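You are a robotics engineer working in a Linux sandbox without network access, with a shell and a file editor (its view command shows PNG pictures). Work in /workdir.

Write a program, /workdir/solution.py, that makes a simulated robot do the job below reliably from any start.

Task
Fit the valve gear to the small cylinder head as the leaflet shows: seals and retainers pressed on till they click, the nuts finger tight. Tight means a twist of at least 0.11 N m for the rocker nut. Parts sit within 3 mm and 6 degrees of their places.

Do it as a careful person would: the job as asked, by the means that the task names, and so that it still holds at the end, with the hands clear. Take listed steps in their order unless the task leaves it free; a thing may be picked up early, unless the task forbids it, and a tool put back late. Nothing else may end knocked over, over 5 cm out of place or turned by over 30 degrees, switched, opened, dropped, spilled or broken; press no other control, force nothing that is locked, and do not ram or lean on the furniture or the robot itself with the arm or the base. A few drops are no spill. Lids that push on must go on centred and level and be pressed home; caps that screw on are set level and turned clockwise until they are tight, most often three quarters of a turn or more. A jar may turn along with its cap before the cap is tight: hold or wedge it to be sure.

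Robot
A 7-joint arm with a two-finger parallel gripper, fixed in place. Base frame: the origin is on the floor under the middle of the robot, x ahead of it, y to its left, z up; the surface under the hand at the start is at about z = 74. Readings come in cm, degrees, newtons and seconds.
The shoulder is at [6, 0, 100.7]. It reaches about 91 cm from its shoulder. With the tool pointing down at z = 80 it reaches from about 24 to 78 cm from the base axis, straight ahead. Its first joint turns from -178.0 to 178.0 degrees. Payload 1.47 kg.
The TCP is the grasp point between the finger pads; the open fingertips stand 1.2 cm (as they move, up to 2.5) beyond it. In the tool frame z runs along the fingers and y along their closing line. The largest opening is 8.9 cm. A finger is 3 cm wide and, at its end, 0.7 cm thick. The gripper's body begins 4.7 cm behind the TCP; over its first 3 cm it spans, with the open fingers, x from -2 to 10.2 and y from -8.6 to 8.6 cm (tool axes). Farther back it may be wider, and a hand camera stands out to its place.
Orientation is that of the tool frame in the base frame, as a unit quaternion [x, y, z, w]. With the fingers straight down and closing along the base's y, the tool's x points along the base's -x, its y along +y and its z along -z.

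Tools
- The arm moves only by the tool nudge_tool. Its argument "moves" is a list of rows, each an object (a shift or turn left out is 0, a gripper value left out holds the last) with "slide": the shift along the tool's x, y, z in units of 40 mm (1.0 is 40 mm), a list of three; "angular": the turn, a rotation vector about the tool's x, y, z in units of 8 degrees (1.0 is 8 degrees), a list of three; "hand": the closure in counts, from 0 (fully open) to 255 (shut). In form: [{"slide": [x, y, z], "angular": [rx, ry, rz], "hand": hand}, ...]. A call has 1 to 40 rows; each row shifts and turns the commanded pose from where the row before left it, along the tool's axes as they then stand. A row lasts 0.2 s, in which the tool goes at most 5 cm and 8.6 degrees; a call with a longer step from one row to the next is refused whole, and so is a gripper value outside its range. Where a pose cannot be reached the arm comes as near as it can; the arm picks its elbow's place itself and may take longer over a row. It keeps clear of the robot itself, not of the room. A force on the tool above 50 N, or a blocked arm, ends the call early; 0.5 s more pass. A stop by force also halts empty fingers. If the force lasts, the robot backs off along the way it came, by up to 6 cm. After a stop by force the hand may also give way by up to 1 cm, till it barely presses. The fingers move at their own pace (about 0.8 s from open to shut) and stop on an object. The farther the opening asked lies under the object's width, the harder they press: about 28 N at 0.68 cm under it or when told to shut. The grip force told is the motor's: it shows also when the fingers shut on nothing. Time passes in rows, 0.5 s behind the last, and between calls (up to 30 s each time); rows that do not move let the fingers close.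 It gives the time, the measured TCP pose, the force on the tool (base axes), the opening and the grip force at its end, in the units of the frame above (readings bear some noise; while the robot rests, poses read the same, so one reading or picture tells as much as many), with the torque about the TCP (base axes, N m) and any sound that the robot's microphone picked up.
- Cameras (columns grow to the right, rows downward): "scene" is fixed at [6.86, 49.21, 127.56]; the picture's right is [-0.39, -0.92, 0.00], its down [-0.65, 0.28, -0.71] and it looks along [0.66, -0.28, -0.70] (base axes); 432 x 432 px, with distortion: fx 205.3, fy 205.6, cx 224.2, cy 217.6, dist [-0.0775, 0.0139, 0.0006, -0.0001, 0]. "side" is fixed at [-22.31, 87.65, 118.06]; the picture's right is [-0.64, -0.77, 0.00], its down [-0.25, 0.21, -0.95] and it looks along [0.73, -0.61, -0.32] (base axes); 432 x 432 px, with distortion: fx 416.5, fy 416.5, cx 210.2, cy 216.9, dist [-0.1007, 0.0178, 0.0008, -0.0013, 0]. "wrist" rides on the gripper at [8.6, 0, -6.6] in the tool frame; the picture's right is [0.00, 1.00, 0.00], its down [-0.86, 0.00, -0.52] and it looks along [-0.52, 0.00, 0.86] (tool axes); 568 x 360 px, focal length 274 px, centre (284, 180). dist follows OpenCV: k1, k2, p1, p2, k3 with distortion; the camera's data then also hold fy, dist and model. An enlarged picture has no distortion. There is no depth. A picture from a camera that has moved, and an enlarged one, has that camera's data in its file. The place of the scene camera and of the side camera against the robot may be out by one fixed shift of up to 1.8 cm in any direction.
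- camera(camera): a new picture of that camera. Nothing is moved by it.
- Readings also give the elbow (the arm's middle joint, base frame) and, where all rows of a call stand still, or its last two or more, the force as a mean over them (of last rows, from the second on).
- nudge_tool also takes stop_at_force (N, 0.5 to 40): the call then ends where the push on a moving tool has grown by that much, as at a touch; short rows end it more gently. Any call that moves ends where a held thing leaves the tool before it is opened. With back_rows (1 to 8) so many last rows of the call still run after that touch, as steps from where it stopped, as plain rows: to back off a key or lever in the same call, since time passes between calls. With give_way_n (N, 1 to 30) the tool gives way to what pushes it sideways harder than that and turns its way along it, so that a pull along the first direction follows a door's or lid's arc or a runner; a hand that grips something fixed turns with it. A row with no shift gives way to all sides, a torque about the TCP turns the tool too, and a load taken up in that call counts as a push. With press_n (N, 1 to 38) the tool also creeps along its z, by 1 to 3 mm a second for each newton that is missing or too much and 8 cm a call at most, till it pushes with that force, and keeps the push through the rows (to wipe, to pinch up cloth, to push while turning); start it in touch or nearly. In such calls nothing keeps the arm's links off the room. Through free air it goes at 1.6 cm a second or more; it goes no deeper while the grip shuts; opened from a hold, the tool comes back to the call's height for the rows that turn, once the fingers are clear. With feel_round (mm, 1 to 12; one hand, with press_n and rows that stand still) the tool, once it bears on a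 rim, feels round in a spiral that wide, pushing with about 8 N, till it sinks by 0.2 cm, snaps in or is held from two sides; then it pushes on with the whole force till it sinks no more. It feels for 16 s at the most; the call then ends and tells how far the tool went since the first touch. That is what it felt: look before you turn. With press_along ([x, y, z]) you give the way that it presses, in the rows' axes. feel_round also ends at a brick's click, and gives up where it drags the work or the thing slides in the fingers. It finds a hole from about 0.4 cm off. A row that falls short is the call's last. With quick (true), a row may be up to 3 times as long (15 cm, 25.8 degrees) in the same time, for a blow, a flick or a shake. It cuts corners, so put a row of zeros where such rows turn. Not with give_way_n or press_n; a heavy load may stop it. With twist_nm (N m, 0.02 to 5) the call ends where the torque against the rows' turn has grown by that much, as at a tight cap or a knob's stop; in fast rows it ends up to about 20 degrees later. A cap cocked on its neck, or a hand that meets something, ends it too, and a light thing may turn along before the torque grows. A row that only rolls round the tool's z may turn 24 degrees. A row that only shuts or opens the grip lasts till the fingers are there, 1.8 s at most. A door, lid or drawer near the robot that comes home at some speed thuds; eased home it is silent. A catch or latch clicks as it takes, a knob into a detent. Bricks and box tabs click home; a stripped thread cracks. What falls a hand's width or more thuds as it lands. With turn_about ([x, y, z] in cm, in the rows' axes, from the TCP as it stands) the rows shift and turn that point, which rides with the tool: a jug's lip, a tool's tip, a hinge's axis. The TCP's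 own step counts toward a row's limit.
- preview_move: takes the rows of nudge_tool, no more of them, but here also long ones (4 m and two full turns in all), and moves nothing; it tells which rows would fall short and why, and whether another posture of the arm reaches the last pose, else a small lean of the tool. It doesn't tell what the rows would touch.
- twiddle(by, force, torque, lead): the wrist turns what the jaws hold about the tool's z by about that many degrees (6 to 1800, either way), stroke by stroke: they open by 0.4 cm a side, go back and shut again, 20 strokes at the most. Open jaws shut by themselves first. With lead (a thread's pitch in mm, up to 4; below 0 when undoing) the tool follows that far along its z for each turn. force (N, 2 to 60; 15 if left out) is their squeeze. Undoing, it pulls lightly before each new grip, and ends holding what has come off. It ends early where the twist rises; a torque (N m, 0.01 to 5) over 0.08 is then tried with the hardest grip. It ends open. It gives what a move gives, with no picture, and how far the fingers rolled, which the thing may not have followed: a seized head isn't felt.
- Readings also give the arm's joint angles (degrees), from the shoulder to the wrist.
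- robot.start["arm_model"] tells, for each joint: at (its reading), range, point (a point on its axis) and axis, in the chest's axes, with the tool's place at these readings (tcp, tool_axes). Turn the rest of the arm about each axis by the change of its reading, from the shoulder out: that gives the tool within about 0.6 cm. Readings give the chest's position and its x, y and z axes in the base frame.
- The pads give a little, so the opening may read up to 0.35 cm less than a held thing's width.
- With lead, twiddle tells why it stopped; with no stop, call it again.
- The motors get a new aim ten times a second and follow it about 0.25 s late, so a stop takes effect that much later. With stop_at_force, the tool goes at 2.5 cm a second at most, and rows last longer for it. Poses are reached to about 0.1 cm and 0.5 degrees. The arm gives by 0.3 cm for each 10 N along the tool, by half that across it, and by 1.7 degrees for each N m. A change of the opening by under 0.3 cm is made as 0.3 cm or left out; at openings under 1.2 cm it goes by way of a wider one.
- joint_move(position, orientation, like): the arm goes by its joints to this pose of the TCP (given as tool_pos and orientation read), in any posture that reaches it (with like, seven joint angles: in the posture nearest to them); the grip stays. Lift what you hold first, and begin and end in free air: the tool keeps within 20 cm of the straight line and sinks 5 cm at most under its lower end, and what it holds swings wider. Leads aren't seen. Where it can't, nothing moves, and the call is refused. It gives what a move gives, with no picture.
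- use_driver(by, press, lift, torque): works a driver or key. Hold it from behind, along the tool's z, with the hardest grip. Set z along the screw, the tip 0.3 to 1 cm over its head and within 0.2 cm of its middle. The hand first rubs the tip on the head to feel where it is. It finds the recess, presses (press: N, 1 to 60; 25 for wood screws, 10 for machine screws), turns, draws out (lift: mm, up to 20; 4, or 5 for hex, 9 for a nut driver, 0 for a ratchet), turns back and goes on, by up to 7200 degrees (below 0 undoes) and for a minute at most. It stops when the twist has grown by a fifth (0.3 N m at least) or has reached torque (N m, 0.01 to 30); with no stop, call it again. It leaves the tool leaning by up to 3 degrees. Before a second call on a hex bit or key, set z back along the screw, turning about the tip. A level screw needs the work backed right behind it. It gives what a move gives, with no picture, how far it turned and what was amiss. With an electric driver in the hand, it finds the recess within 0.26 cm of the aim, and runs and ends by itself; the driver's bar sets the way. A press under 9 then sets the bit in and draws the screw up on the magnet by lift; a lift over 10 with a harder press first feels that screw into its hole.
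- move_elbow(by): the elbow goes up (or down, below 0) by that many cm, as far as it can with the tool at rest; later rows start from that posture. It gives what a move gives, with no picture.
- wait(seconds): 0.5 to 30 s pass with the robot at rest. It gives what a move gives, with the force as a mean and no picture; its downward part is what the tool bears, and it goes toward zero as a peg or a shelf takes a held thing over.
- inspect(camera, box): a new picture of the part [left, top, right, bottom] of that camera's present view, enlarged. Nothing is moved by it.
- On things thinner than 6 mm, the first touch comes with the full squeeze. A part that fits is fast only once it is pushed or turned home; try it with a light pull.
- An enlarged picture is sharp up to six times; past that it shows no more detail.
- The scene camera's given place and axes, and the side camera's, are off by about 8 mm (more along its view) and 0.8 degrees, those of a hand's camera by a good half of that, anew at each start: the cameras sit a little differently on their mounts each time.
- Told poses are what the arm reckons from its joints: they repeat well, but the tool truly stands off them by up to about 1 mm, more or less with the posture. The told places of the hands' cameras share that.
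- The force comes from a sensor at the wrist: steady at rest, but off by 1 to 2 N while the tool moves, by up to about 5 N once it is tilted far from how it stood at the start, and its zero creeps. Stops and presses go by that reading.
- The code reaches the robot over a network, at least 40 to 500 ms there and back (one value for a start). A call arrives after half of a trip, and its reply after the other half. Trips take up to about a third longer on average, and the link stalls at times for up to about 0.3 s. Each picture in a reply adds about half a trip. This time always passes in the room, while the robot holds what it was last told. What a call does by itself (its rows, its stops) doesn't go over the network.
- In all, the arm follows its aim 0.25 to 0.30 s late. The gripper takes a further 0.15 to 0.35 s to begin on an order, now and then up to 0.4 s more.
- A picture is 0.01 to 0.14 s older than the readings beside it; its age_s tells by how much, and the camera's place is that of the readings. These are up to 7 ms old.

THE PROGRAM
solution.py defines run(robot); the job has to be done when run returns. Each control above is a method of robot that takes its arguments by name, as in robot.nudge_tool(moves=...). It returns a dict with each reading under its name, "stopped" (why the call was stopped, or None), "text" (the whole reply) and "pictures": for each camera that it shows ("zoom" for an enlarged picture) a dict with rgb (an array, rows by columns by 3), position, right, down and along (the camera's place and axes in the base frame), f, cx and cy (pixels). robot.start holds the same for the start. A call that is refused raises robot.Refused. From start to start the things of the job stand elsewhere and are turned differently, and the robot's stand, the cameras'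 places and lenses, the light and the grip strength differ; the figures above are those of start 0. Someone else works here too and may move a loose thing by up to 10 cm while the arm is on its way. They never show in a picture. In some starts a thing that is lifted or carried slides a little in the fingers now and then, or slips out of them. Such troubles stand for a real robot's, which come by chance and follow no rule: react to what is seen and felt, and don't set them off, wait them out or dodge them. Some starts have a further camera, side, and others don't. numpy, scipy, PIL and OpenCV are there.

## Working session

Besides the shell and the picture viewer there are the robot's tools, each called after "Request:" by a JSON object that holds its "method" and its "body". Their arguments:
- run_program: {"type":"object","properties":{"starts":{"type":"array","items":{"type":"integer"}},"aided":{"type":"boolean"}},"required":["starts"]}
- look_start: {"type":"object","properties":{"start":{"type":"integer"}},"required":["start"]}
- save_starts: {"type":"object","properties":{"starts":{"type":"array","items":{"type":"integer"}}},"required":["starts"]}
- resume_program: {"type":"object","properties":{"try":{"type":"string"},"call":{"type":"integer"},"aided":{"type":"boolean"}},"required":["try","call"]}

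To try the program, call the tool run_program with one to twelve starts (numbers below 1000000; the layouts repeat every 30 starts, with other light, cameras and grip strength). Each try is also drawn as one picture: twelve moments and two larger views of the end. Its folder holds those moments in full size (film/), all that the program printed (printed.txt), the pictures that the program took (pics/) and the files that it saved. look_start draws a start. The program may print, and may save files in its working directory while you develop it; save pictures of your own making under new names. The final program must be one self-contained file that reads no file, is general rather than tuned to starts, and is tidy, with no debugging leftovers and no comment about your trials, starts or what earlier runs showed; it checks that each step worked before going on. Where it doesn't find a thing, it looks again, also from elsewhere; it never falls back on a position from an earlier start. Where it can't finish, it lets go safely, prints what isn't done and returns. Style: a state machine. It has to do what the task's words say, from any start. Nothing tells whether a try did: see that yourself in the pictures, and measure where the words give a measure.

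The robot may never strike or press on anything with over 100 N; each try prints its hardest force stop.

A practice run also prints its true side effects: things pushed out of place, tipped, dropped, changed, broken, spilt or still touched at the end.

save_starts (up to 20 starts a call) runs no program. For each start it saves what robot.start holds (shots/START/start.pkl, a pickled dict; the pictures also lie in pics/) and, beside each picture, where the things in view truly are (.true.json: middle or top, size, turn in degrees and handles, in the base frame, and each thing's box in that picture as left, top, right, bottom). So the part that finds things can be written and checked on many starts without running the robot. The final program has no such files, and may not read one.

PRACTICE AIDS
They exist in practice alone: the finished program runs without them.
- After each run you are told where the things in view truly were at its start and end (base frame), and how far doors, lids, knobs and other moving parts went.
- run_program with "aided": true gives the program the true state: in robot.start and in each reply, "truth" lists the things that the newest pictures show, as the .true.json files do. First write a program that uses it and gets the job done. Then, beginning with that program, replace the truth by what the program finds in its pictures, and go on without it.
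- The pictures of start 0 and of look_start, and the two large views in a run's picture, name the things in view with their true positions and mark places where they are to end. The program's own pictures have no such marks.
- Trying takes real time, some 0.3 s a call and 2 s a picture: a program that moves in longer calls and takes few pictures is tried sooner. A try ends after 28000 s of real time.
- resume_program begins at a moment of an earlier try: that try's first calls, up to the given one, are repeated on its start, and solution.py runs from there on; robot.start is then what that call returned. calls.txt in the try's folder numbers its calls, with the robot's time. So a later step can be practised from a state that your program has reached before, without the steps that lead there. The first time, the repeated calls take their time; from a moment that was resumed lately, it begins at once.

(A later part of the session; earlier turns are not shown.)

Request:
{"method": "run_program", "body": {"starts": [150,157,166,173,176,179,151,153,160,163,170,175], "aided": true}}

```text
start 150: the program ran to its end; ended at 1464 s after 1105 calls; force stops 0; side effects: twin rocker0 on the floor; twin seal2 on the floor; twin spring2 on the floor; twin rocker2 on the floor; twin seal3 on the floor; twin spring3 on the floor; picture: runs/030_start150/film.png
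truly, at the start (base frame, cm): checking spring middle [45.9, 65.3, 76.2], turned 179.0 degrees; rocker arm middle [40.7, -17.3, 75.6], turned -63.0 degrees; checking spring middle [59.3, 45.5, 76.2], turned 45.0 degrees; rocker arm middle [59.6, -6.0, 74.8], turned 48.0 degrees; checking spring middle [34.4, 30.5, 76.2], turned 127.0 degrees; rocker arm middle [37.5, 11.8, 74.8], turned -8.0 degrees; checking spring middle [40.4, 31.5, 76.2], turned 177.0 degrees; rocker arm middle [37.9, -8.7, 75.6], turned 17.0 degrees; stem seal middle [31.7, 51.6, 74.7], turned -170.0 degrees; spring retainer middle [45.0, 56.1, 75.8], turned -90.0 degrees; rocker nut middle [47.1, -24.1, 74.8], turned -164.0 degrees; stem seal middle [60.6, 60.9, 74.7], turned -39.0 degrees; spring retainer middle [45.0, 50.7, 75.8], turned -90.0 degrees; rocker nut middle [67.9, -19.4, 74.8], turned 107.0 degrees; stem seal middle [62.4, 35.9, 74.7], turned 154.0 degrees; spring retainer middle [45.0, 45.3, 75.8], turned -90.0 degrees
truly, at the end (base frame, cm): checking spring middle [45.9, 65.3, 76.2], turned 179.0 degrees; rocker arm middle [70.3, -6.3, 0.8], turned -93.0 degrees; checking spring middle [59.3, 45.5, 76.2], turned 45.0 degrees; rocker arm middle [59.6, -6.0, 74.8], turned 48.0 degrees; checking spring middle [-23.9, 34.1, 1.3], turned -86.0 degrees; rocker arm middle [68.7, -13.2, 1.0], turned 120.0 degrees; checking spring middle [22.1, 41.9, 6.2], turned 72.0 degrees; rocker arm middle [53.6, -22.1, 75.0], turned 37.0 degrees; stem seal middle [31.7, 51.6, 74.7], turned -170.0 degrees; spring retainer middle [18.8, -9.3, 5.1], turned -18.0 degrees; rocker nut middle [22.0, -2.1, 8.5], turned -92.0 degrees; stem seal middle [60.6, 60.9, 74.7], turned -39.0 degrees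; spring retainer middle [45.4, 51.6, 75.8], turned -80.0 degrees; rocker nut middle [67.9, -19.4, 74.8], turned 107.0 degrees; stem seal middle [22.3, -44.0, 0.8], turned 6.0 degrees; spring retainer middle [22.4, -2.1, 5.1], turned 36.0 degrees
END left 0 calls 1095 pics 261 t 1463.7

start 157: the program ran to its end; ended at 1473 s after 971 calls; force stops 0; side effects: twin seal0 on the floor; twin rocker0 on the floor; twin nut0 on the floor; twin spring1 on the floor; twin retainer1 on the floor; twin rocker1 on the floor; picture: runs/030_start157/film.png
truly, at the start (base frame, cm): checking spring middle [38.2, 57.5, 76.2], turned -166.0 degrees; rocker arm middle [32.5, -4.7, 74.8], turned 135.0 degrees; checking spring middle [35.4, 19.3, 76.2], turned 118.0 degrees; rocker arm middle [61.1, -14.2, 74.8], turned -88.0 degrees; checking spring middle [49.9, 48.5, 77.0], turned 72.0 degrees; rocker arm middle [32.3, -28.0, 74.8], turned 151.0 degrees; checking spring middle [38.3, 3.4, 76.2], turned -148.0 degrees; rocker arm middle [51.5, -35.2, 74.8], turned 19.0 degrees; stem seal middle [51.5, 31.1, 75.5], turned -169.0 degrees; spring retainer middle [44.1, 46.9, 75.8], turned -86.0 degrees; rocker nut middle [47.8, -24.4, 75.6], turned -150.0 degrees; stem seal middle [64.7, 30.6, 74.7], turned -170.0 degrees; spring retainer middle [44.5, 41.6, 75.8], turned -86.0 degrees; rocker nut middle [36.9, 12.2, 74.8], turned -171.0 degrees; stem seal middle [31.4, 1.6, 74.7], turned -4.0 degrees; spring retainer middle [44.9, 36.2, 75.8], turned -86.0 degrees
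truly, at the end (base frame, cm): checking spring middle [38.2, 57.5, 76.2], turned -166.0 degrees; rocker arm middle [27.5, 49.7, 0.8], turned -39.0 degrees; checking spring middle [31.3, 22.8, 1.3], turned -137.0 degrees; rocker arm middle [25.9, -81.4, 0.8], turned -172.0 degrees; checking spring middle [49.8, 48.4, 77.0], turned 72.0 degrees; rocker arm middle [32.3, -28.0, 74.8], turned 151.0 degrees; checking spring middle [9.8, -28.8, 1.3], turned 115.0 degrees; rocker arm middle [51.5, -35.2, 74.8], turned 19.0 degrees; stem seal middle [33.0, 31.3, 0.7], turned -91.0 degrees; spring retainer middle [44.0, 46.9, 75.8], turned -86.0 degrees; rocker nut middle [22.0, -21.9, 1.0], turned -121.0 degrees; stem seal middle [64.7, 30.6, 74.7], turned -170.0 degrees; spring retainer middle [65.2, 27.4, 0.5], turned -83.0 degrees; rocker nut middle [36.9, 12.2, 74.8], turned -171.0 degrees; stem seal middle [19.7, 33.5, 0.7], turned -160.0 degrees; spring retainer middle [40.1, 25.1, 0.5], turned 117.0 degrees
END left 0 calls 961 pics 220 t 1472.5

start 166: the program ran to its end; ended at 1082 s after 923 calls; force stops 0; side effects: twin seal0 on the floor; twin rocker0 on the floor; twin nut0 on the floor; twin seal1 on the floor; twin spring1 on the floor; twin nut1 on the floor; picture: runs/030_start166/film.png
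truly, at the start (base frame, cm): checking spring middle [64.8, 48.5, 76.2], turned 28.0 degrees; rocker arm middle [55.0, -22.8, 75.6], turned -165.0 degrees; checking spring middle [44.7, 11.3, 76.2], turned -106.0 degrees; rocker arm middle [68.9, -42.7, 74.8], turned 78.0 degrees; checking spring middle [46.4, -12.8, 76.2], turned 164.0 degrees; rocker arm middle [51.1, -33.1, 75.6], turned 159.0 degrees; checking spring middle [62.4, 30.1, 77.0], turned -18.0 degrees; rocker arm middle [54.1, -45.3, 74.8], turned -154.0 degrees; stem seal middle [42.7, 29.2, 74.7], turned 5.0 degrees; spring retainer middle [55.0, 36.1, 75.8], turned -90.0 degrees; rocker nut middle [47.8, -2.9, 74.8], turned -73.0 degrees; stem seal middle [41.6, 24.7, 74.7], turned -17.0 degrees; spring retainer middle [55.0, 30.7, 75.8], turned -90.0 degrees; rocker nut middle [42.6, -1.5, 74.8], turned 31.0 degrees; stem seal middle [53.7, 47.9, 74.7], turned -175.0 degrees; spring retainer middle [55.0, 25.3, 75.8], turned -90.0 degrees
truly, at the end (base frame, cm): checking spring middle [64.8, 48.5, 76.2], turned 28.0 degrees; rocker arm middle [38.6, -20.8, 0.8], turned 145.0 degrees; checking spring middle [31.1, 17.9, 1.3], turned -18.0 degrees; rocker arm middle [68.9, -42.7, 74.8], turned 78.0 degrees; checking spring middle [46.4, -12.8, 76.2], turned 164.0 degrees; rocker arm middle [19.2, -60.4, 1.0], turned -50.0 degrees; checking spring middle [18.1, 7.6, 5.8], turned -113.0 degrees; rocker arm middle [54.1, -45.3, 74.8], turned -154.0 degrees; stem seal middle [14.4, 46.4, 0.7], turned 64.0 degrees; spring retainer middle [55.0, 36.1, 75.8], turned -90.0 degrees; rocker nut middle [-29.9, -37.7, 0.8], turned 16.0 degrees; stem seal middle [108.3, 23.2, 0.7], turned -151.0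 degrees; spring retainer middle [55.6, 31.1, 75.9], turned -64.0 degrees; rocker nut middle [1.2, 164.2, 1.0], turned 159.0 degrees; spring retainer middle [-99.6, -209.2, 0.5], turned -1.0 degrees; rocker nut middle [73.3, -22.1, 74.8], turned 74.0 degrees
END left 0 calls 923 pics 271 t 1081.5

start 173: the program ran to its end; ended at 1115 s after 863 calls; force stops 0; side effects: twin rocker0 on the floor; twin retainer1 on the floor; twin rocker1 on the floor; twin nut1 on the floor; twin spring2 on the floor; twin retainer2 on the floor; picture: runs/030_start173/film.png
truly, at the start (base frame, cm): checking spring middle [42.0, 50.4, 76.2], turned -137.0 degrees; rocker arm middle [40.0, -6.8, 74.8], turned 151.0 degrees; checking spring middle [36.4, 41.8, 75.3], turned -105.0 degrees; rocker arm middle [41.7, 9.0, 74.8], turned 49.0 degrees; checking spring middle [40.0, 16.2, 76.2], turned 94.0 degrees; rocker arm middle [63.4, -36.5, 74.8], turned 91.0 degrees; checking spring middle [35.6, 20.0, 76.2], turned -81.0 degrees; rocker arm middle [47.1, -40.2, 74.8], turned 102.0 degrees; stem seal middle [64.5, 36.3, 74.7], turned 98.0 degrees; spring retainer middle [50.0, 41.1, 75.8], turned -90.0 degrees; rocker nut middle [62.1, -13.3, 74.8], turned -130.0 degrees; stem seal middle [36.3, 28.2, 74.7], turned 148.0 degrees; spring retainer middle [50.0, 35.7, 75.8], turned -90.0 degrees; rocker nut middle [45.4, -6.8, 74.8], turned -110.0 degrees; stem seal middle [68.7, 42.9, 74.7], turned -62.0 degrees; spring retainer middle [50.0, 30.3, 75.8], turned -90.0 degrees
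truly, at the end (base frame, cm): checking spring middle [42.0, 50.4, 76.2], turned -137.0 degrees; rocker arm middle [29.5, -16.8, 1.0], turned 121.0 degrees; checking spring middle [36.4, 41.8, 75.3], turned -105.0 degrees; rocker arm middle [39.3, 37.3, 0.8], turned -146.0 degrees; checking spring middle [21.0, -14.1, 2.2], turned 164.0 degrees; rocker arm middle [63.4, -36.5, 74.8], turned 91.0 degrees; checking spring middle [26.9, 26.9, 10.2], turned -86.0 degrees; rocker arm middle [47.1, -40.2, 74.8], turned 102.0 degrees; stem seal middle [64.5, 36.3, 74.7], turned 98.0 degrees; spring retainer middle [50.0, 41.1, 75.8], turned -90.0 degrees; stem seal middle [16.1, 13.6, 5.3], turned -56.0 degrees; spring retainer middle [-6.2, 57.1, 0.5], turned -174.0 degrees; rocker nut middle [97.3, -62.9, 0.8], turned 16.0 degrees; stem seal middle [68.7, 42.9, 74.7], turned -62.0 degrees; spring retainer middle [31.1, -23.8, 0.5], turned -53.0 degrees; rocker nut middle [68.1, -32.2, 74.8], turned 85.0 degrees
END left 0 calls 863 pics 221 t 1115.0

start 176: the program ran to its end; ended at 1231 s after 942 calls; force stops 0; side effects: twin seal0 on the floor; twin rocker0 on the floor; twin seal1 on the floor; twin spring1 on the floor; twin retainer1 on the floor; twin nut1 on the floor; picture: runs/030_start176/film.png
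truly, at the start (base frame, cm): checking spring middle [67.0, 49.6, 76.2], turned 14.0 degrees; rocker arm middle [43.5, -2.6, 74.8], turned 164.0 degrees; checking spring middle [39.2, 29.9, 76.2], turned -122.0 degrees; rocker arm middle [39.0, -17.0, 74.8], turned -124.0 degrees; checking spring middle [34.9, 17.2, 76.2], turned -104.0 degrees; rocker arm middle [38.0, -32.3, 74.8], turned 50.0 degrees; checking spring middle [48.0, 52.6, 76.2], turned 61.0 degrees; rocker arm middle [50.9, -14.2, 75.6], turned 151.0 degrees; stem seal middle [44.0, 16.2, 74.7], turned 49.0 degrees; spring retainer middle [50.0, 41.1, 75.8], turned -90.0 degrees; rocker nut middle [61.6, -12.9, 75.6], turned 19.0 degrees; stem seal middle [41.0, 8.6, 74.7], turned 171.0 degrees; spring retainer middle [50.0, 35.7, 75.8], turned -90.0 degrees; rocker nut middle [48.0, -43.1, 74.8], turned 109.0 degrees; stem seal middle [59.4, 20.6, 74.7], turned -71.0 degrees; spring retainer middle [50.0, 30.3, 75.8], turned -90.0 degrees
truly, at the end (base frame, cm): checking spring middle [67.0, 49.6, 76.2], turned 14.0 degrees; rocker arm middle [48.7, -1.7, 1.0], turned 137.0 degrees; checking spring middle [-15.9, 49.0, 1.3], turned 153.0 degrees; rocker arm middle [39.0, -17.0, 74.8], turned -124.0 degrees; checking spring middle [34.9, 17.2, 76.2], turned -104.0 degrees; rocker arm middle [49.3, -39.8, 0.8], turned 161.0 degrees; checking spring middle [34.2, 23.2, 1.8], turned -173.0 degrees; rocker arm middle [50.9, -14.2, 75.6], turned 151.0 degrees; stem seal middle [9.3, 29.0, 0.7], turned 27.0 degrees; spring retainer middle [50.0, 41.1, 75.8], turned -90.0 degrees; rocker nut middle [61.6, -12.9, 75.6], turned 19.0 degrees; stem seal middle [0.1, 79.8, 0.8], turned -56.0 degrees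; spring retainer middle [27.1, 27.2, 0.5], turned 55.0 degrees; rocker nut middle [26.9, -27.4, 1.0], turned -145.0 degrees; spring retainer middle [95.9, 67.3, 0.5], turned 62.0 degrees; rocker nut middle [67.4, -40.4, 74.8], turned 175.0 degrees
END left 0 calls 942 pics 214 t 1231.1

start 179: the program ran to its end; ended at 1277 s after 985 calls; force stops 0; side effects: twin spring1 on the floor; twin retainer1 on the floor; twin nut1 on the floor; twin seal2 on the floor; twin retainer2 on the floor; twin rocker2 on the floor; picture: runs/030_start179/film.png
truly, at the start (base frame, cm): checking spring middle [36.8, 44.3, 77.0], turned -116.0 degrees; rocker arm middle [80.1, -19.3, 74.8], turned -163.0 degrees; checking spring middle [19.0, 35.1, 76.2], turned -171.0 degrees; rocker arm middle [84.6, -7.6, 75.3], turned -133.0 degrees; checking spring middle [26.2, 57.4, 76.2], turned -159.0 degrees; rocker arm middle [59.3, -6.4, 74.8], turned -110.0 degrees; checking spring middle [55.6, 6.3, 76.2], turned -149.0 degrees; rocker arm middle [71.5, -9.1, 75.6], turned -172.0 degrees; stem seal middle [29.0, 61.5, 74.7], turned 132.0 degrees; spring retainer middle [27.5, 43.2, 75.8], turned -45.0 degrees; rocker nut middle [90.3, -0.6, 74.8], turned -5.0 degrees; stem seal middle [19.2, 47.1, 74.7], turned 179.0 degrees; spring retainer middle [31.3, 39.4, 75.8], turned -45.0 degrees; rocker nut middle [36.3, 18.9, 74.8], turned 10.0 degrees; stem seal middle [38.2, 38.9, 75.5], turned -58.0 degrees; spring retainer middle [35.2, 35.6, 75.8], turned -45.0 degrees
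truly, at the end (base frame, cm): checking spring middle [36.9, 43.6, 77.0], turned -118.0 degrees; rocker arm middle [80.1, -19.3, 74.8], turned -163.0 degrees; checking spring middle [22.2, 23.9, 1.3], turned 119.0 degrees; rocker arm middle [84.6, -7.6, 75.3], turned -133.0 degrees; checking spring middle [26.2, 57.4, 76.2], turned -159.0 degrees; rocker arm middle [138.4, -60.9, 0.8], turned 66.0 degrees; checking spring middle [52.4, -14.2, 7.2], turned -154.0 degrees; rocker arm middle [100.7, -59.2, 0.8], turned 56.0 degrees; spring retainer middle [27.6, 42.5, 75.8], turned -47.0 degrees; rocker nut middle [90.3, -0.6, 74.8], turned -5.0 degrees; stem seal middle [19.2, 47.1, 74.7], turned 179.0 degrees; spring retainer middle [14.0, 18.9, 0.5], turned 47.0 degrees; rocker nut middle [21.3, 16.8, 1.0], turned 168.0 degrees; spring retainer middle [69.8, -15.4, 1.4], turned 56.0 degrees; rocker nut middle [52.3, 1.5, 74.8], turned -160.0 degrees; stem seal middle [50.1, 87.8, 0.8], turned -22.0 degrees
END left 0 calls 985 pics 262 t 1276.5

start 151: the program ran to its end; ended at 1345 s after 838 calls; force stops 0; side effects: twin seal0 on the floor; twin spring2 on the floor; twin spring3 on the floor; twin retainer0 is still touched; twin seal1 is still touched; twin retainer1 is still touched; picture: runs/030_start151/film.png
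truly, at the start (base frame, cm): checking spring middle [51.2, 37.3, 76.2], turned 161.0 degrees; rocker arm middle [82.6, 11.3, 74.8], turned 3.0 degrees; checking spring middle [38.8, 52.6, 76.2], turned -14.0 degrees; rocker arm middle [84.6, 1.3, 74.8], turned 101.0 degrees; checking spring middle [30.8, 48.6, 76.2], turned -133.0 degrees; rocker arm middle [78.1, -7.8, 75.6], turned -43.0 degrees; checking spring middle [38.6, 10.2, 76.2], turned 130.0 degrees; rocker arm middle [84.3, -21.5, 74.8], turned 151.0 degrees; stem seal middle [32.1, 14.1, 74.7], turned -96.0 degrees; spring retainer middle [27.5, 36.1, 75.8], turned -45.0 degrees; rocker nut middle [52.1, 0.4, 74.8], turned 152.0 degrees; stem seal middle [27.1, 15.2, 74.7], turned 52.0 degrees; spring retainer middle [31.3, 32.3, 75.8], turned -45.0 degrees; rocker nut middle [45.9, -2.0, 74.8], turned 68.0 degrees; stem seal middle [60.9, 23.6, 74.7], turned -128.0 degrees; spring retainer middle [35.1, 28.5, 75.8], turned -45.0 degrees
truly, at the end (base frame, cm): checking spring middle [51.2, 37.3, 76.2], turned 161.0 degrees; rocker arm middle [19.2, 1.8, 5.4], turned 145.0 degrees; checking spring middle [41.4, 43.5, 76.2], turned -14.0 degrees; rocker arm middle [84.6, 1.3, 74.8], turned 101.0 degrees; checking spring middle [9.6, 28.8, 11.5], turned 92.0 degrees; rocker arm middle [11.6, 13.6, 75.0], turned -22.0 degrees; checking spring middle [26.4, 1.2, 1.3], turned 39.0 degrees; rocker arm middle [84.3, -21.5, 74.8], turned 151.0 degrees; stem seal middle [28.2, 7.4, 0.7], turned -82.0 degrees; spring retainer middle [11.4, 19.0, 74.5], turned -42.0 degrees; rocker nut middle [52.1, 0.4, 74.8], turned 152.0 degrees; stem seal middle [9.7, 17.5, 74.7], turned -7.0 degrees; spring retainer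 middle [15.0, 16.7, 74.9], turned 90.0 degrees; rocker nut middle [6.7, 16.0, 5.4], turned -142.0 degrees; stem seal middle [60.9, 23.6, 74.7], turned -128.0 degrees; spring retainer middle [35.2, 28.4, 75.8], turned -45.0 degrees
END left 0 calls 837 pics 195 t 1344.7

start 153: the program ran to its end; ended at 1472 s after 1095 calls; force stops 0; side effects: twin seal0 on the floor; twin retainer0 on the floor; twin spring1 on the floor; twin rocker1 on the floor; twin nut1 on the floor; twin seal2 on the floor; picture: runs/030_start153/film.png
truly, at the start (base frame, cm): checking spring middle [57.8, 6.0, 77.0], turned 40.0 degrees; rocker arm middle [70.6, -45.0, 75.3], turned -113.0 degrees; checking spring middle [46.3, 14.3, 77.0], turned 78.0 degrees; rocker arm middle [43.0, -45.8, 74.8], turned -129.0 degrees; checking spring middle [48.3, -13.7, 76.2], turned -99.0 degrees; rocker arm middle [41.8, -29.2, 74.8], turned 174.0 degrees; checking spring middle [48.6, 25.4, 76.2], turned -73.0 degrees; rocker arm middle [55.9, -57.1, 75.6], turned 167.0 degrees; stem seal middle [45.7, -6.4, 74.7], turned -111.0 degrees; spring retainer middle [52.7, 17.5, 75.8], turned -88.0 degrees; rocker nut middle [65.6, -50.9, 75.6], turned 129.0 degrees; stem seal middle [73.1, 1.6, 74.7], turned -135.0 degrees; spring retainer middle [52.9, 12.1, 75.8], turned -88.0 degrees; rocker nut middle [64.0, -54.3, 75.6], turned -90.0 degrees; stem seal middle [66.9, 11.3, 74.7], turned 164.0 degrees; spring retainer middle [53.2, 6.7, 75.8], turned -88.0 degrees
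truly, at the end (base frame, cm): checking spring middle [57.6, 5.8, 77.0], turned 40.0 degrees; rocker arm middle [70.6, -45.0, 75.3], turned -113.0 degrees; checking spring middle [32.3, 12.0, 7.2], turned 116.0 degrees; rocker arm middle [34.2, -64.4, 0.8], turned -78.0 degrees; checking spring middle [48.3, -13.7, 76.2], turned -99.0 degrees; rocker arm middle [21.8, 12.2, 0.8], turned -80.0 degrees; checking spring middle [25.2, -16.0, 1.3], turned -98.0 degrees; rocker arm middle [55.9, -57.1, 75.6], turned 167.0 degrees; stem seal middle [-16.4, 71.8, 0.7], turned 30.0 degrees; spring retainer middle [36.2, 41.3, 1.4], turned -145.0 degrees; rocker nut middle [65.4, -51.5, 75.6], turned 158.0 degrees; stem seal middle [73.1, 1.6, 74.7], turned -135.0 degrees; spring retainer middle [55.8, 7.9, 75.3], turned 63.0 degrees; rocker nut middle [32.0, 2.0, 1.0], turned 64.0 degrees; stem seal middle [-7.6, 29.8, 0.8], turned -23.0 degrees; spring retainer middle [33.5, -2.1, 0.5], turned 139.0 degrees
END left 0 calls 1095 pics 250 t 1471.8

start 160: the program ran to its end; ended at 1234 s after 922 calls; force stops 0; side effects: twin nut0 on the floor; twin spring1 on the floor; twin retainer1 on the floor; twin rocker1 on the floor; twin nut1 on the floor; twin seal2 on the floor; picture: runs/030_start160/film.png
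truly, at the start (base frame, cm): checking spring middle [47.6, 48.3, 75.3], turned 144.0 degrees; rocker arm middle [88.2, -5.1, 74.8], turned -167.0 degrees; checking spring middle [35.9, 20.7, 76.2], turned 167.0 degrees; rocker arm middle [64.6, -19.3, 74.8], turned 40.0 degrees; checking spring middle [36.2, 11.9, 76.2], turned -112.0 degrees; rocker arm middle [80.8, -0.4, 75.2], turned -61.0 degrees; checking spring middle [53.1, -1.9, 76.2], turned 167.0 degrees; rocker arm middle [75.2, -8.1, 75.6], turned -10.0 degrees; stem seal middle [46.2, 5.7, 74.7], turned 105.0 degrees; spring retainer middle [40.1, 36.6, 75.8], turned -39.0 degrees; rocker nut middle [61.3, -6.9, 74.8], turned 38.0 degrees; stem seal middle [49.0, 22.4, 75.5], turned -92.0 degrees; spring retainer middle [44.3, 33.2, 75.8], turned -39.0 degrees; rocker nut middle [71.3, -25.0, 74.8], turned 98.0 degrees; stem seal middle [43.7, 15.3, 74.7], turned -113.0 degrees; spring retainer middle [48.5, 29.7, 75.8], turned -39.0 degrees
truly, at the end (base frame, cm): checking spring middle [47.6, 48.3, 75.3], turned 144.0 degrees; rocker arm middle [88.2, -5.1, 74.8], turned -167.0 degrees; checking spring middle [20.4, 43.4, 5.6], turned -128.0 degrees; rocker arm middle [30.9, 0.6, 0.8], turned 101.0 degrees; checking spring middle [27.7, -3.9, 1.3], turned 9.0 degrees; rocker arm middle [80.8, -0.4, 75.2], turned -62.0 degrees; checking spring middle [53.1, -1.9, 76.2], turned 167.0 degrees; rocker arm middle [40.9, 32.4, 1.0], turned 125.0 degrees; stem seal middle [19.7, 10.7, 5.4], turned 47.0 degrees; spring retainer middle [40.1, 36.6, 75.8], turned -39.0 degrees; rocker nut middle [35.4, 3.6, 0.8], turned -113.0 degrees; stem seal middle [49.0, 22.0, 75.5], turned -92.0 degrees;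 spring retainer middle [27.2, 14.3, 0.5], turned 20.0 degrees; rocker nut middle [28.0, -8.7, 0.8], turned 67.0 degrees; stem seal middle [43.6, 36.0, 0.7], turned 80.0 degrees; spring retainer middle [10.5, 34.9, 0.5], turned 93.0 degrees
END left 0 calls 922 pics 219 t 1233.9

start 163: the program ran to its end; ended at 1070 s after 810 calls; force stops 0; side effects: twin spring0 on the floor; twin retainer0 on the floor; twin rocker0 on the floor; twin nut0 on the floor; twin retainer1 on the floor; twin seal2 on the floor; picture: runs/030_start163/film.png
truly, at the start (base frame, cm): checking spring middle [34.4, 36.3, 77.0], turned 36.0 degrees; rocker arm middle [75.6, -2.8, 75.0], turned -75.0 degrees; checking spring middle [29.1, 63.9, 76.2], turned -45.0 degrees; rocker arm middle [91.8, -8.4, 74.8], turned 109.0 degrees; checking spring middle [25.0, 45.5, 77.0], turned 75.0 degrees; rocker arm middle [76.4, 19.7, 75.6], turned 157.0 degrees; checking spring middle [49.6, 57.9, 76.2], turned 56.0 degrees; rocker arm middle [83.9, 13.8, 75.6], turned 8.0 degrees; stem seal middle [15.7, 50.2, 74.7], turned 9.0 degrees; spring retainer middle [27.5, 50.3, 75.8], turned -45.0 degrees; rocker nut middle [67.5, 4.3, 74.8], turned -48.0 degrees; stem seal middle [41.6, 26.5, 74.7], turned 123.0 degrees; spring retainer middle [31.3, 46.5, 75.8], turned -45.0 degrees; rocker nut middle [77.3, 12.2, 75.6], turned -145.0 degrees; stem seal middle [36.6, 22.5, 74.7], turned -111.0 degrees; spring retainer middle [35.2, 42.6, 75.8], turned -45.0 degrees
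truly, at the end (base frame, cm): checking spring middle [21.4, 24.3, 4.1], turned 77.0 degrees; rocker arm middle [58.7, -2.9, 0.8], turned -82.0 degrees; checking spring middle [29.1, 63.9, 76.2], turned -45.0 degrees; rocker arm middle [91.8, -8.4, 74.8], turned 109.0 degrees; checking spring middle [30.8, 28.9, 1.3], turned 82.0 degrees; rocker arm middle [67.4, -6.6, 0.8], turned -73.0 degrees; checking spring middle [49.6, 57.9, 76.2], turned 56.0 degrees; rocker arm middle [83.9, 13.8, 75.6], turned 8.0 degrees; stem seal middle [15.7, 50.2, 74.7], turned 9.0 degrees; spring retainer middle [16.4, 27.6, 0.5], turned -141.0 degrees; rocker nut middle [52.5, -6.7, 1.0], turned -69.0 degrees; stem seal middle [41.6, 26.5, 74.7], turned 123.0 degrees; spring retainer middle [14.8, 29.2, 1.3], turned 13.0 degrees; rocker nut middle [77.3, 12.2, 75.6], turned -125.0 degrees; stem seal middle [14.7, 30.5, 0.8], turned -163.0 degrees; spring retainer middle [-6.7, 35.9, 0.5], turned -62.0 degrees
END left 0 calls 810 pics 192 t 1070.3

start 170: the program ran to its end; ended at 1648 s after 1085 calls; force stops 0; side effects: twin seal0 on the floor; twin spring0 on the floor; twin retainer0 on the floor; twin rocker0 on the floor; twin seal1 on the floor; twin retainer1 on the floor; picture: runs/030_start170/film.png
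truly, at the start (base frame, cm): checking spring middle [34.3, 41.4, 77.0], turned 152.0 degrees; rocker arm middle [49.9, 19.8, 74.8], turned -61.0 degrees; checking spring middle [46.3, 67.6, 76.2], turned 35.0 degrees; rocker arm middle [86.0, 25.0, 74.8], turned -15.0 degrees; checking spring middle [31.7, 61.7, 76.2], turned 40.0 degrees; rocker arm middle [68.2, -1.6, 74.8], turned -97.0 degrees; checking spring middle [56.8, 13.0, 76.2], turned -41.0 degrees; rocker arm middle [85.1, -13.5, 74.8], turned 151.0 degrees; stem seal middle [52.2, 15.3, 74.7], turned 115.0 degrees; spring retainer middle [34.6, 50.3, 75.8], turned -45.0 degrees; rocker nut middle [77.8, 7.2, 75.6], turned -10.0 degrees; stem seal middle [44.7, 26.0, 74.7], turned 31.0 degrees; spring retainer middle [38.4, 46.4, 75.8], turned -45.0 degrees; rocker nut middle [82.4, -3.3, 75.6], turned 164.0 degrees; stem seal middle [30.2, 57.0, 74.7], turned 31.0 degrees; spring retainer middle [42.2, 42.6, 75.8], turned -45.0 degrees
truly, at the end (base frame, cm): checking spring middle [-32.2, 26.8, 1.3], turned -86.0 degrees; rocker arm middle [46.5, 109.9, 0.8], turned 93.0 degrees; checking spring middle [46.3, 67.6, 76.2], turned 35.0 degrees; rocker arm middle [86.0, 25.0, 74.8], turned -15.0 degrees; checking spring middle [31.7, 61.7, 76.2], turned 40.0 degrees; rocker arm middle [28.3, 85.9, 0.8], turned -119.0 degrees; checking spring middle [13.5, -34.8, 1.3], turned 42.0 degrees; rocker arm middle [85.1, -13.5, 74.8], turned 151.0 degrees; stem seal middle [46.0, -16.7, 0.7], turned -124.0 degrees; spring retainer middle [78.2, 7.2, 0.5], turned 157.0 degrees; rocker nut middle [77.8, 7.2, 75.6], turned -10.0 degrees; stem seal middle [40.7, 20.0, 0.8], turned 166.0 degrees; spring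 retainer middle [39.9, 9.6, 0.5], turned -169.0 degrees; rocker nut middle [82.4, -3.3, 75.6], turned 164.0 degrees; stem seal middle [30.2, 57.0, 74.7], turned 31.0 degrees; spring retainer middle [46.1, 40.9, 76.1], turned 132.0 degrees
END left 0 calls 1084 pics 290 t 1647.4

start 175: the program ran to its end; ended at 1205 s after 876 calls; force stops 0; side effects: twin nut0 on the floor; twin seal1 on the floor; twin spring1 on the floor; twin retainer1 on the floor; twin rocker1 on the floor; twin nut1 on the floor; picture: runs/030_start175/film.png
truly, at the start (base frame, cm): checking spring middle [19.1, 79.5, 76.2], turned -162.0 degrees; rocker arm middle [68.6, 24.3, 75.2], turned -39.0 degrees; checking spring middle [29.6, 30.6, 76.2], turned 30.0 degrees; rocker arm middle [63.2, 13.3, 75.6], turned -147.0 degrees; checking spring middle [24.3, 41.2, 76.2], turned 123.0 degrees; rocker arm middle [78.4, 11.6, 74.8], turned -93.0 degrees; checking spring middle [3.3, 64.1, 76.2], turned 150.0 degrees; rocker arm middle [42.0, 18.2, 74.8], turned -134.0 degrees; stem seal middle [7.8, 51.6, 74.7], turned -141.0 degrees; spring retainer middle [13.4, 64.4, 75.8], turned -45.0 degrees; rocker nut middle [46.8, 13.2, 74.8], turned 88.0 degrees; stem seal middle [32.4, 34.8, 74.7], turned -82.0 degrees; spring retainer middle [17.2, 60.6, 75.8], turned -45.0 degrees; rocker nut middle [68.5, 15.3, 75.6], turned 8.0 degrees; stem seal middle [29.8, 65.7, 74.7], turned 110.0 degrees; spring retainer middle [21.0, 56.8, 75.8], turned -45.0 degrees
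truly, at the end (base frame, cm): checking spring middle [19.1, 79.5, 76.2], turned -162.0 degrees; rocker arm middle [68.6, 24.3, 75.2], turned -39.0 degrees; checking spring middle [30.2, 53.6, 1.3], turned -166.0 degrees; rocker arm middle [66.1, 52.1, 0.8], turned 104.0 degrees; checking spring middle [44.6, 50.9, 9.4], turned -93.0 degrees; rocker arm middle [78.4, 11.6, 74.8], turned -93.0 degrees; checking spring middle [3.3, 64.1, 76.2], turned 150.0 degrees; rocker arm middle [116.7, 7.4, 1.0], turned -35.0 degrees; stem seal middle [7.8, 51.6, 74.7], turned -141.0 degrees; spring retainer middle [13.3, 64.3, 75.8], turned -45.0 degrees; rocker nut middle [45.2, 0.2, 1.0], turned -144.0 degrees; stem seal middle [31.3, -37.7, 0.8], turned -168.0 degrees; spring retainer middle [-0.1, 45.3, 0.5], turned -135.0 degrees; rocker nut middle [42.0, -2.7, 0.8], turned 116.0 degrees; stem seal middle [29.8, 65.7, 74.7], turned 110.0 degrees; spring retainer middle [-40.7, 41.3, 0.5], turned -143.0 degrees
END left 0 calls 875 pics 203 t 1205.4
```

```bash
cd /workdir && ls && ls runs | tail -30 && cat build.sh
```

```text
ba.py
ba2.py
build.sh
cal0.pkl
cals.pkl
devlib.py
dk_parts.pkl
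dv.py
ed.py
exp.py
gba.py
gba2.py
gba3.py
gobs.pkl
grid.py
layouts.pkl
lg.sh
mk_layouts.py
montage.py
ov.py
ov2.py
pics
runs
rv.py
shots
sim.py
sm.py
solution.py
src
src_022
src_023
src_026
src_028
src_029
start0
stats.py
stats2.py
sv.py
t_carry.py
t_cen.py
t_chroma.py
t_close.py
t_close2.py
t_closefit.py
t_cover.py
t_dbg.py
t_dead.py
t_deck.py
t_dims.py
t_dk0.py
t_dk1.py
t_dk2.py
t_dk3.py
t_dk4.py
t_head.py
t_leaf.py
t_leaf2.py
t_list.py
t_masks.py
t_mv.py
t_noway.py
t_off.py
t_off2.py
t_one.py
t_ortho.py
t_ph.py
t_plan.py
t_resurv.py
t_scene.py
t_side.py
t_slips.py
t_spr.py
t_surv.py
t_v.py
t_wall.py
tb.py
v
x_drop.py
x_post.py
028_start104
028_start107
028_start109
028_start111
028_start95
028_start96
029_start125
029_start126
029_start131
029_start132
029_start134
029_start135
029_start137
029_start138
029_start139
029_start141
029_start142
029_start144
030_start150
030_start151
030_start153
030_start157
030_start160
030_start163
030_start166
030_start170
030_start173
030_start175
030_start176
030_start179
#!/bin/bash
# build.sh [final | dev [extra.py]]
cd /workdir
python3 - "$@" <<'P'
import sys,glob,ast
s='\n\n\n'.join(open(f).read().strip('\n') for f in sorted(glob.glob('src/m[0-6]_*.py')))+'\n'
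if sys.argv[1]!='final': s+=open('src/dbg.py').read()+''.join(open(f).read() for f in sys.argv[2:])
ast.parse(s); open('solution.py','w').write(s); print(s.count('\n'),'lines')
P
```

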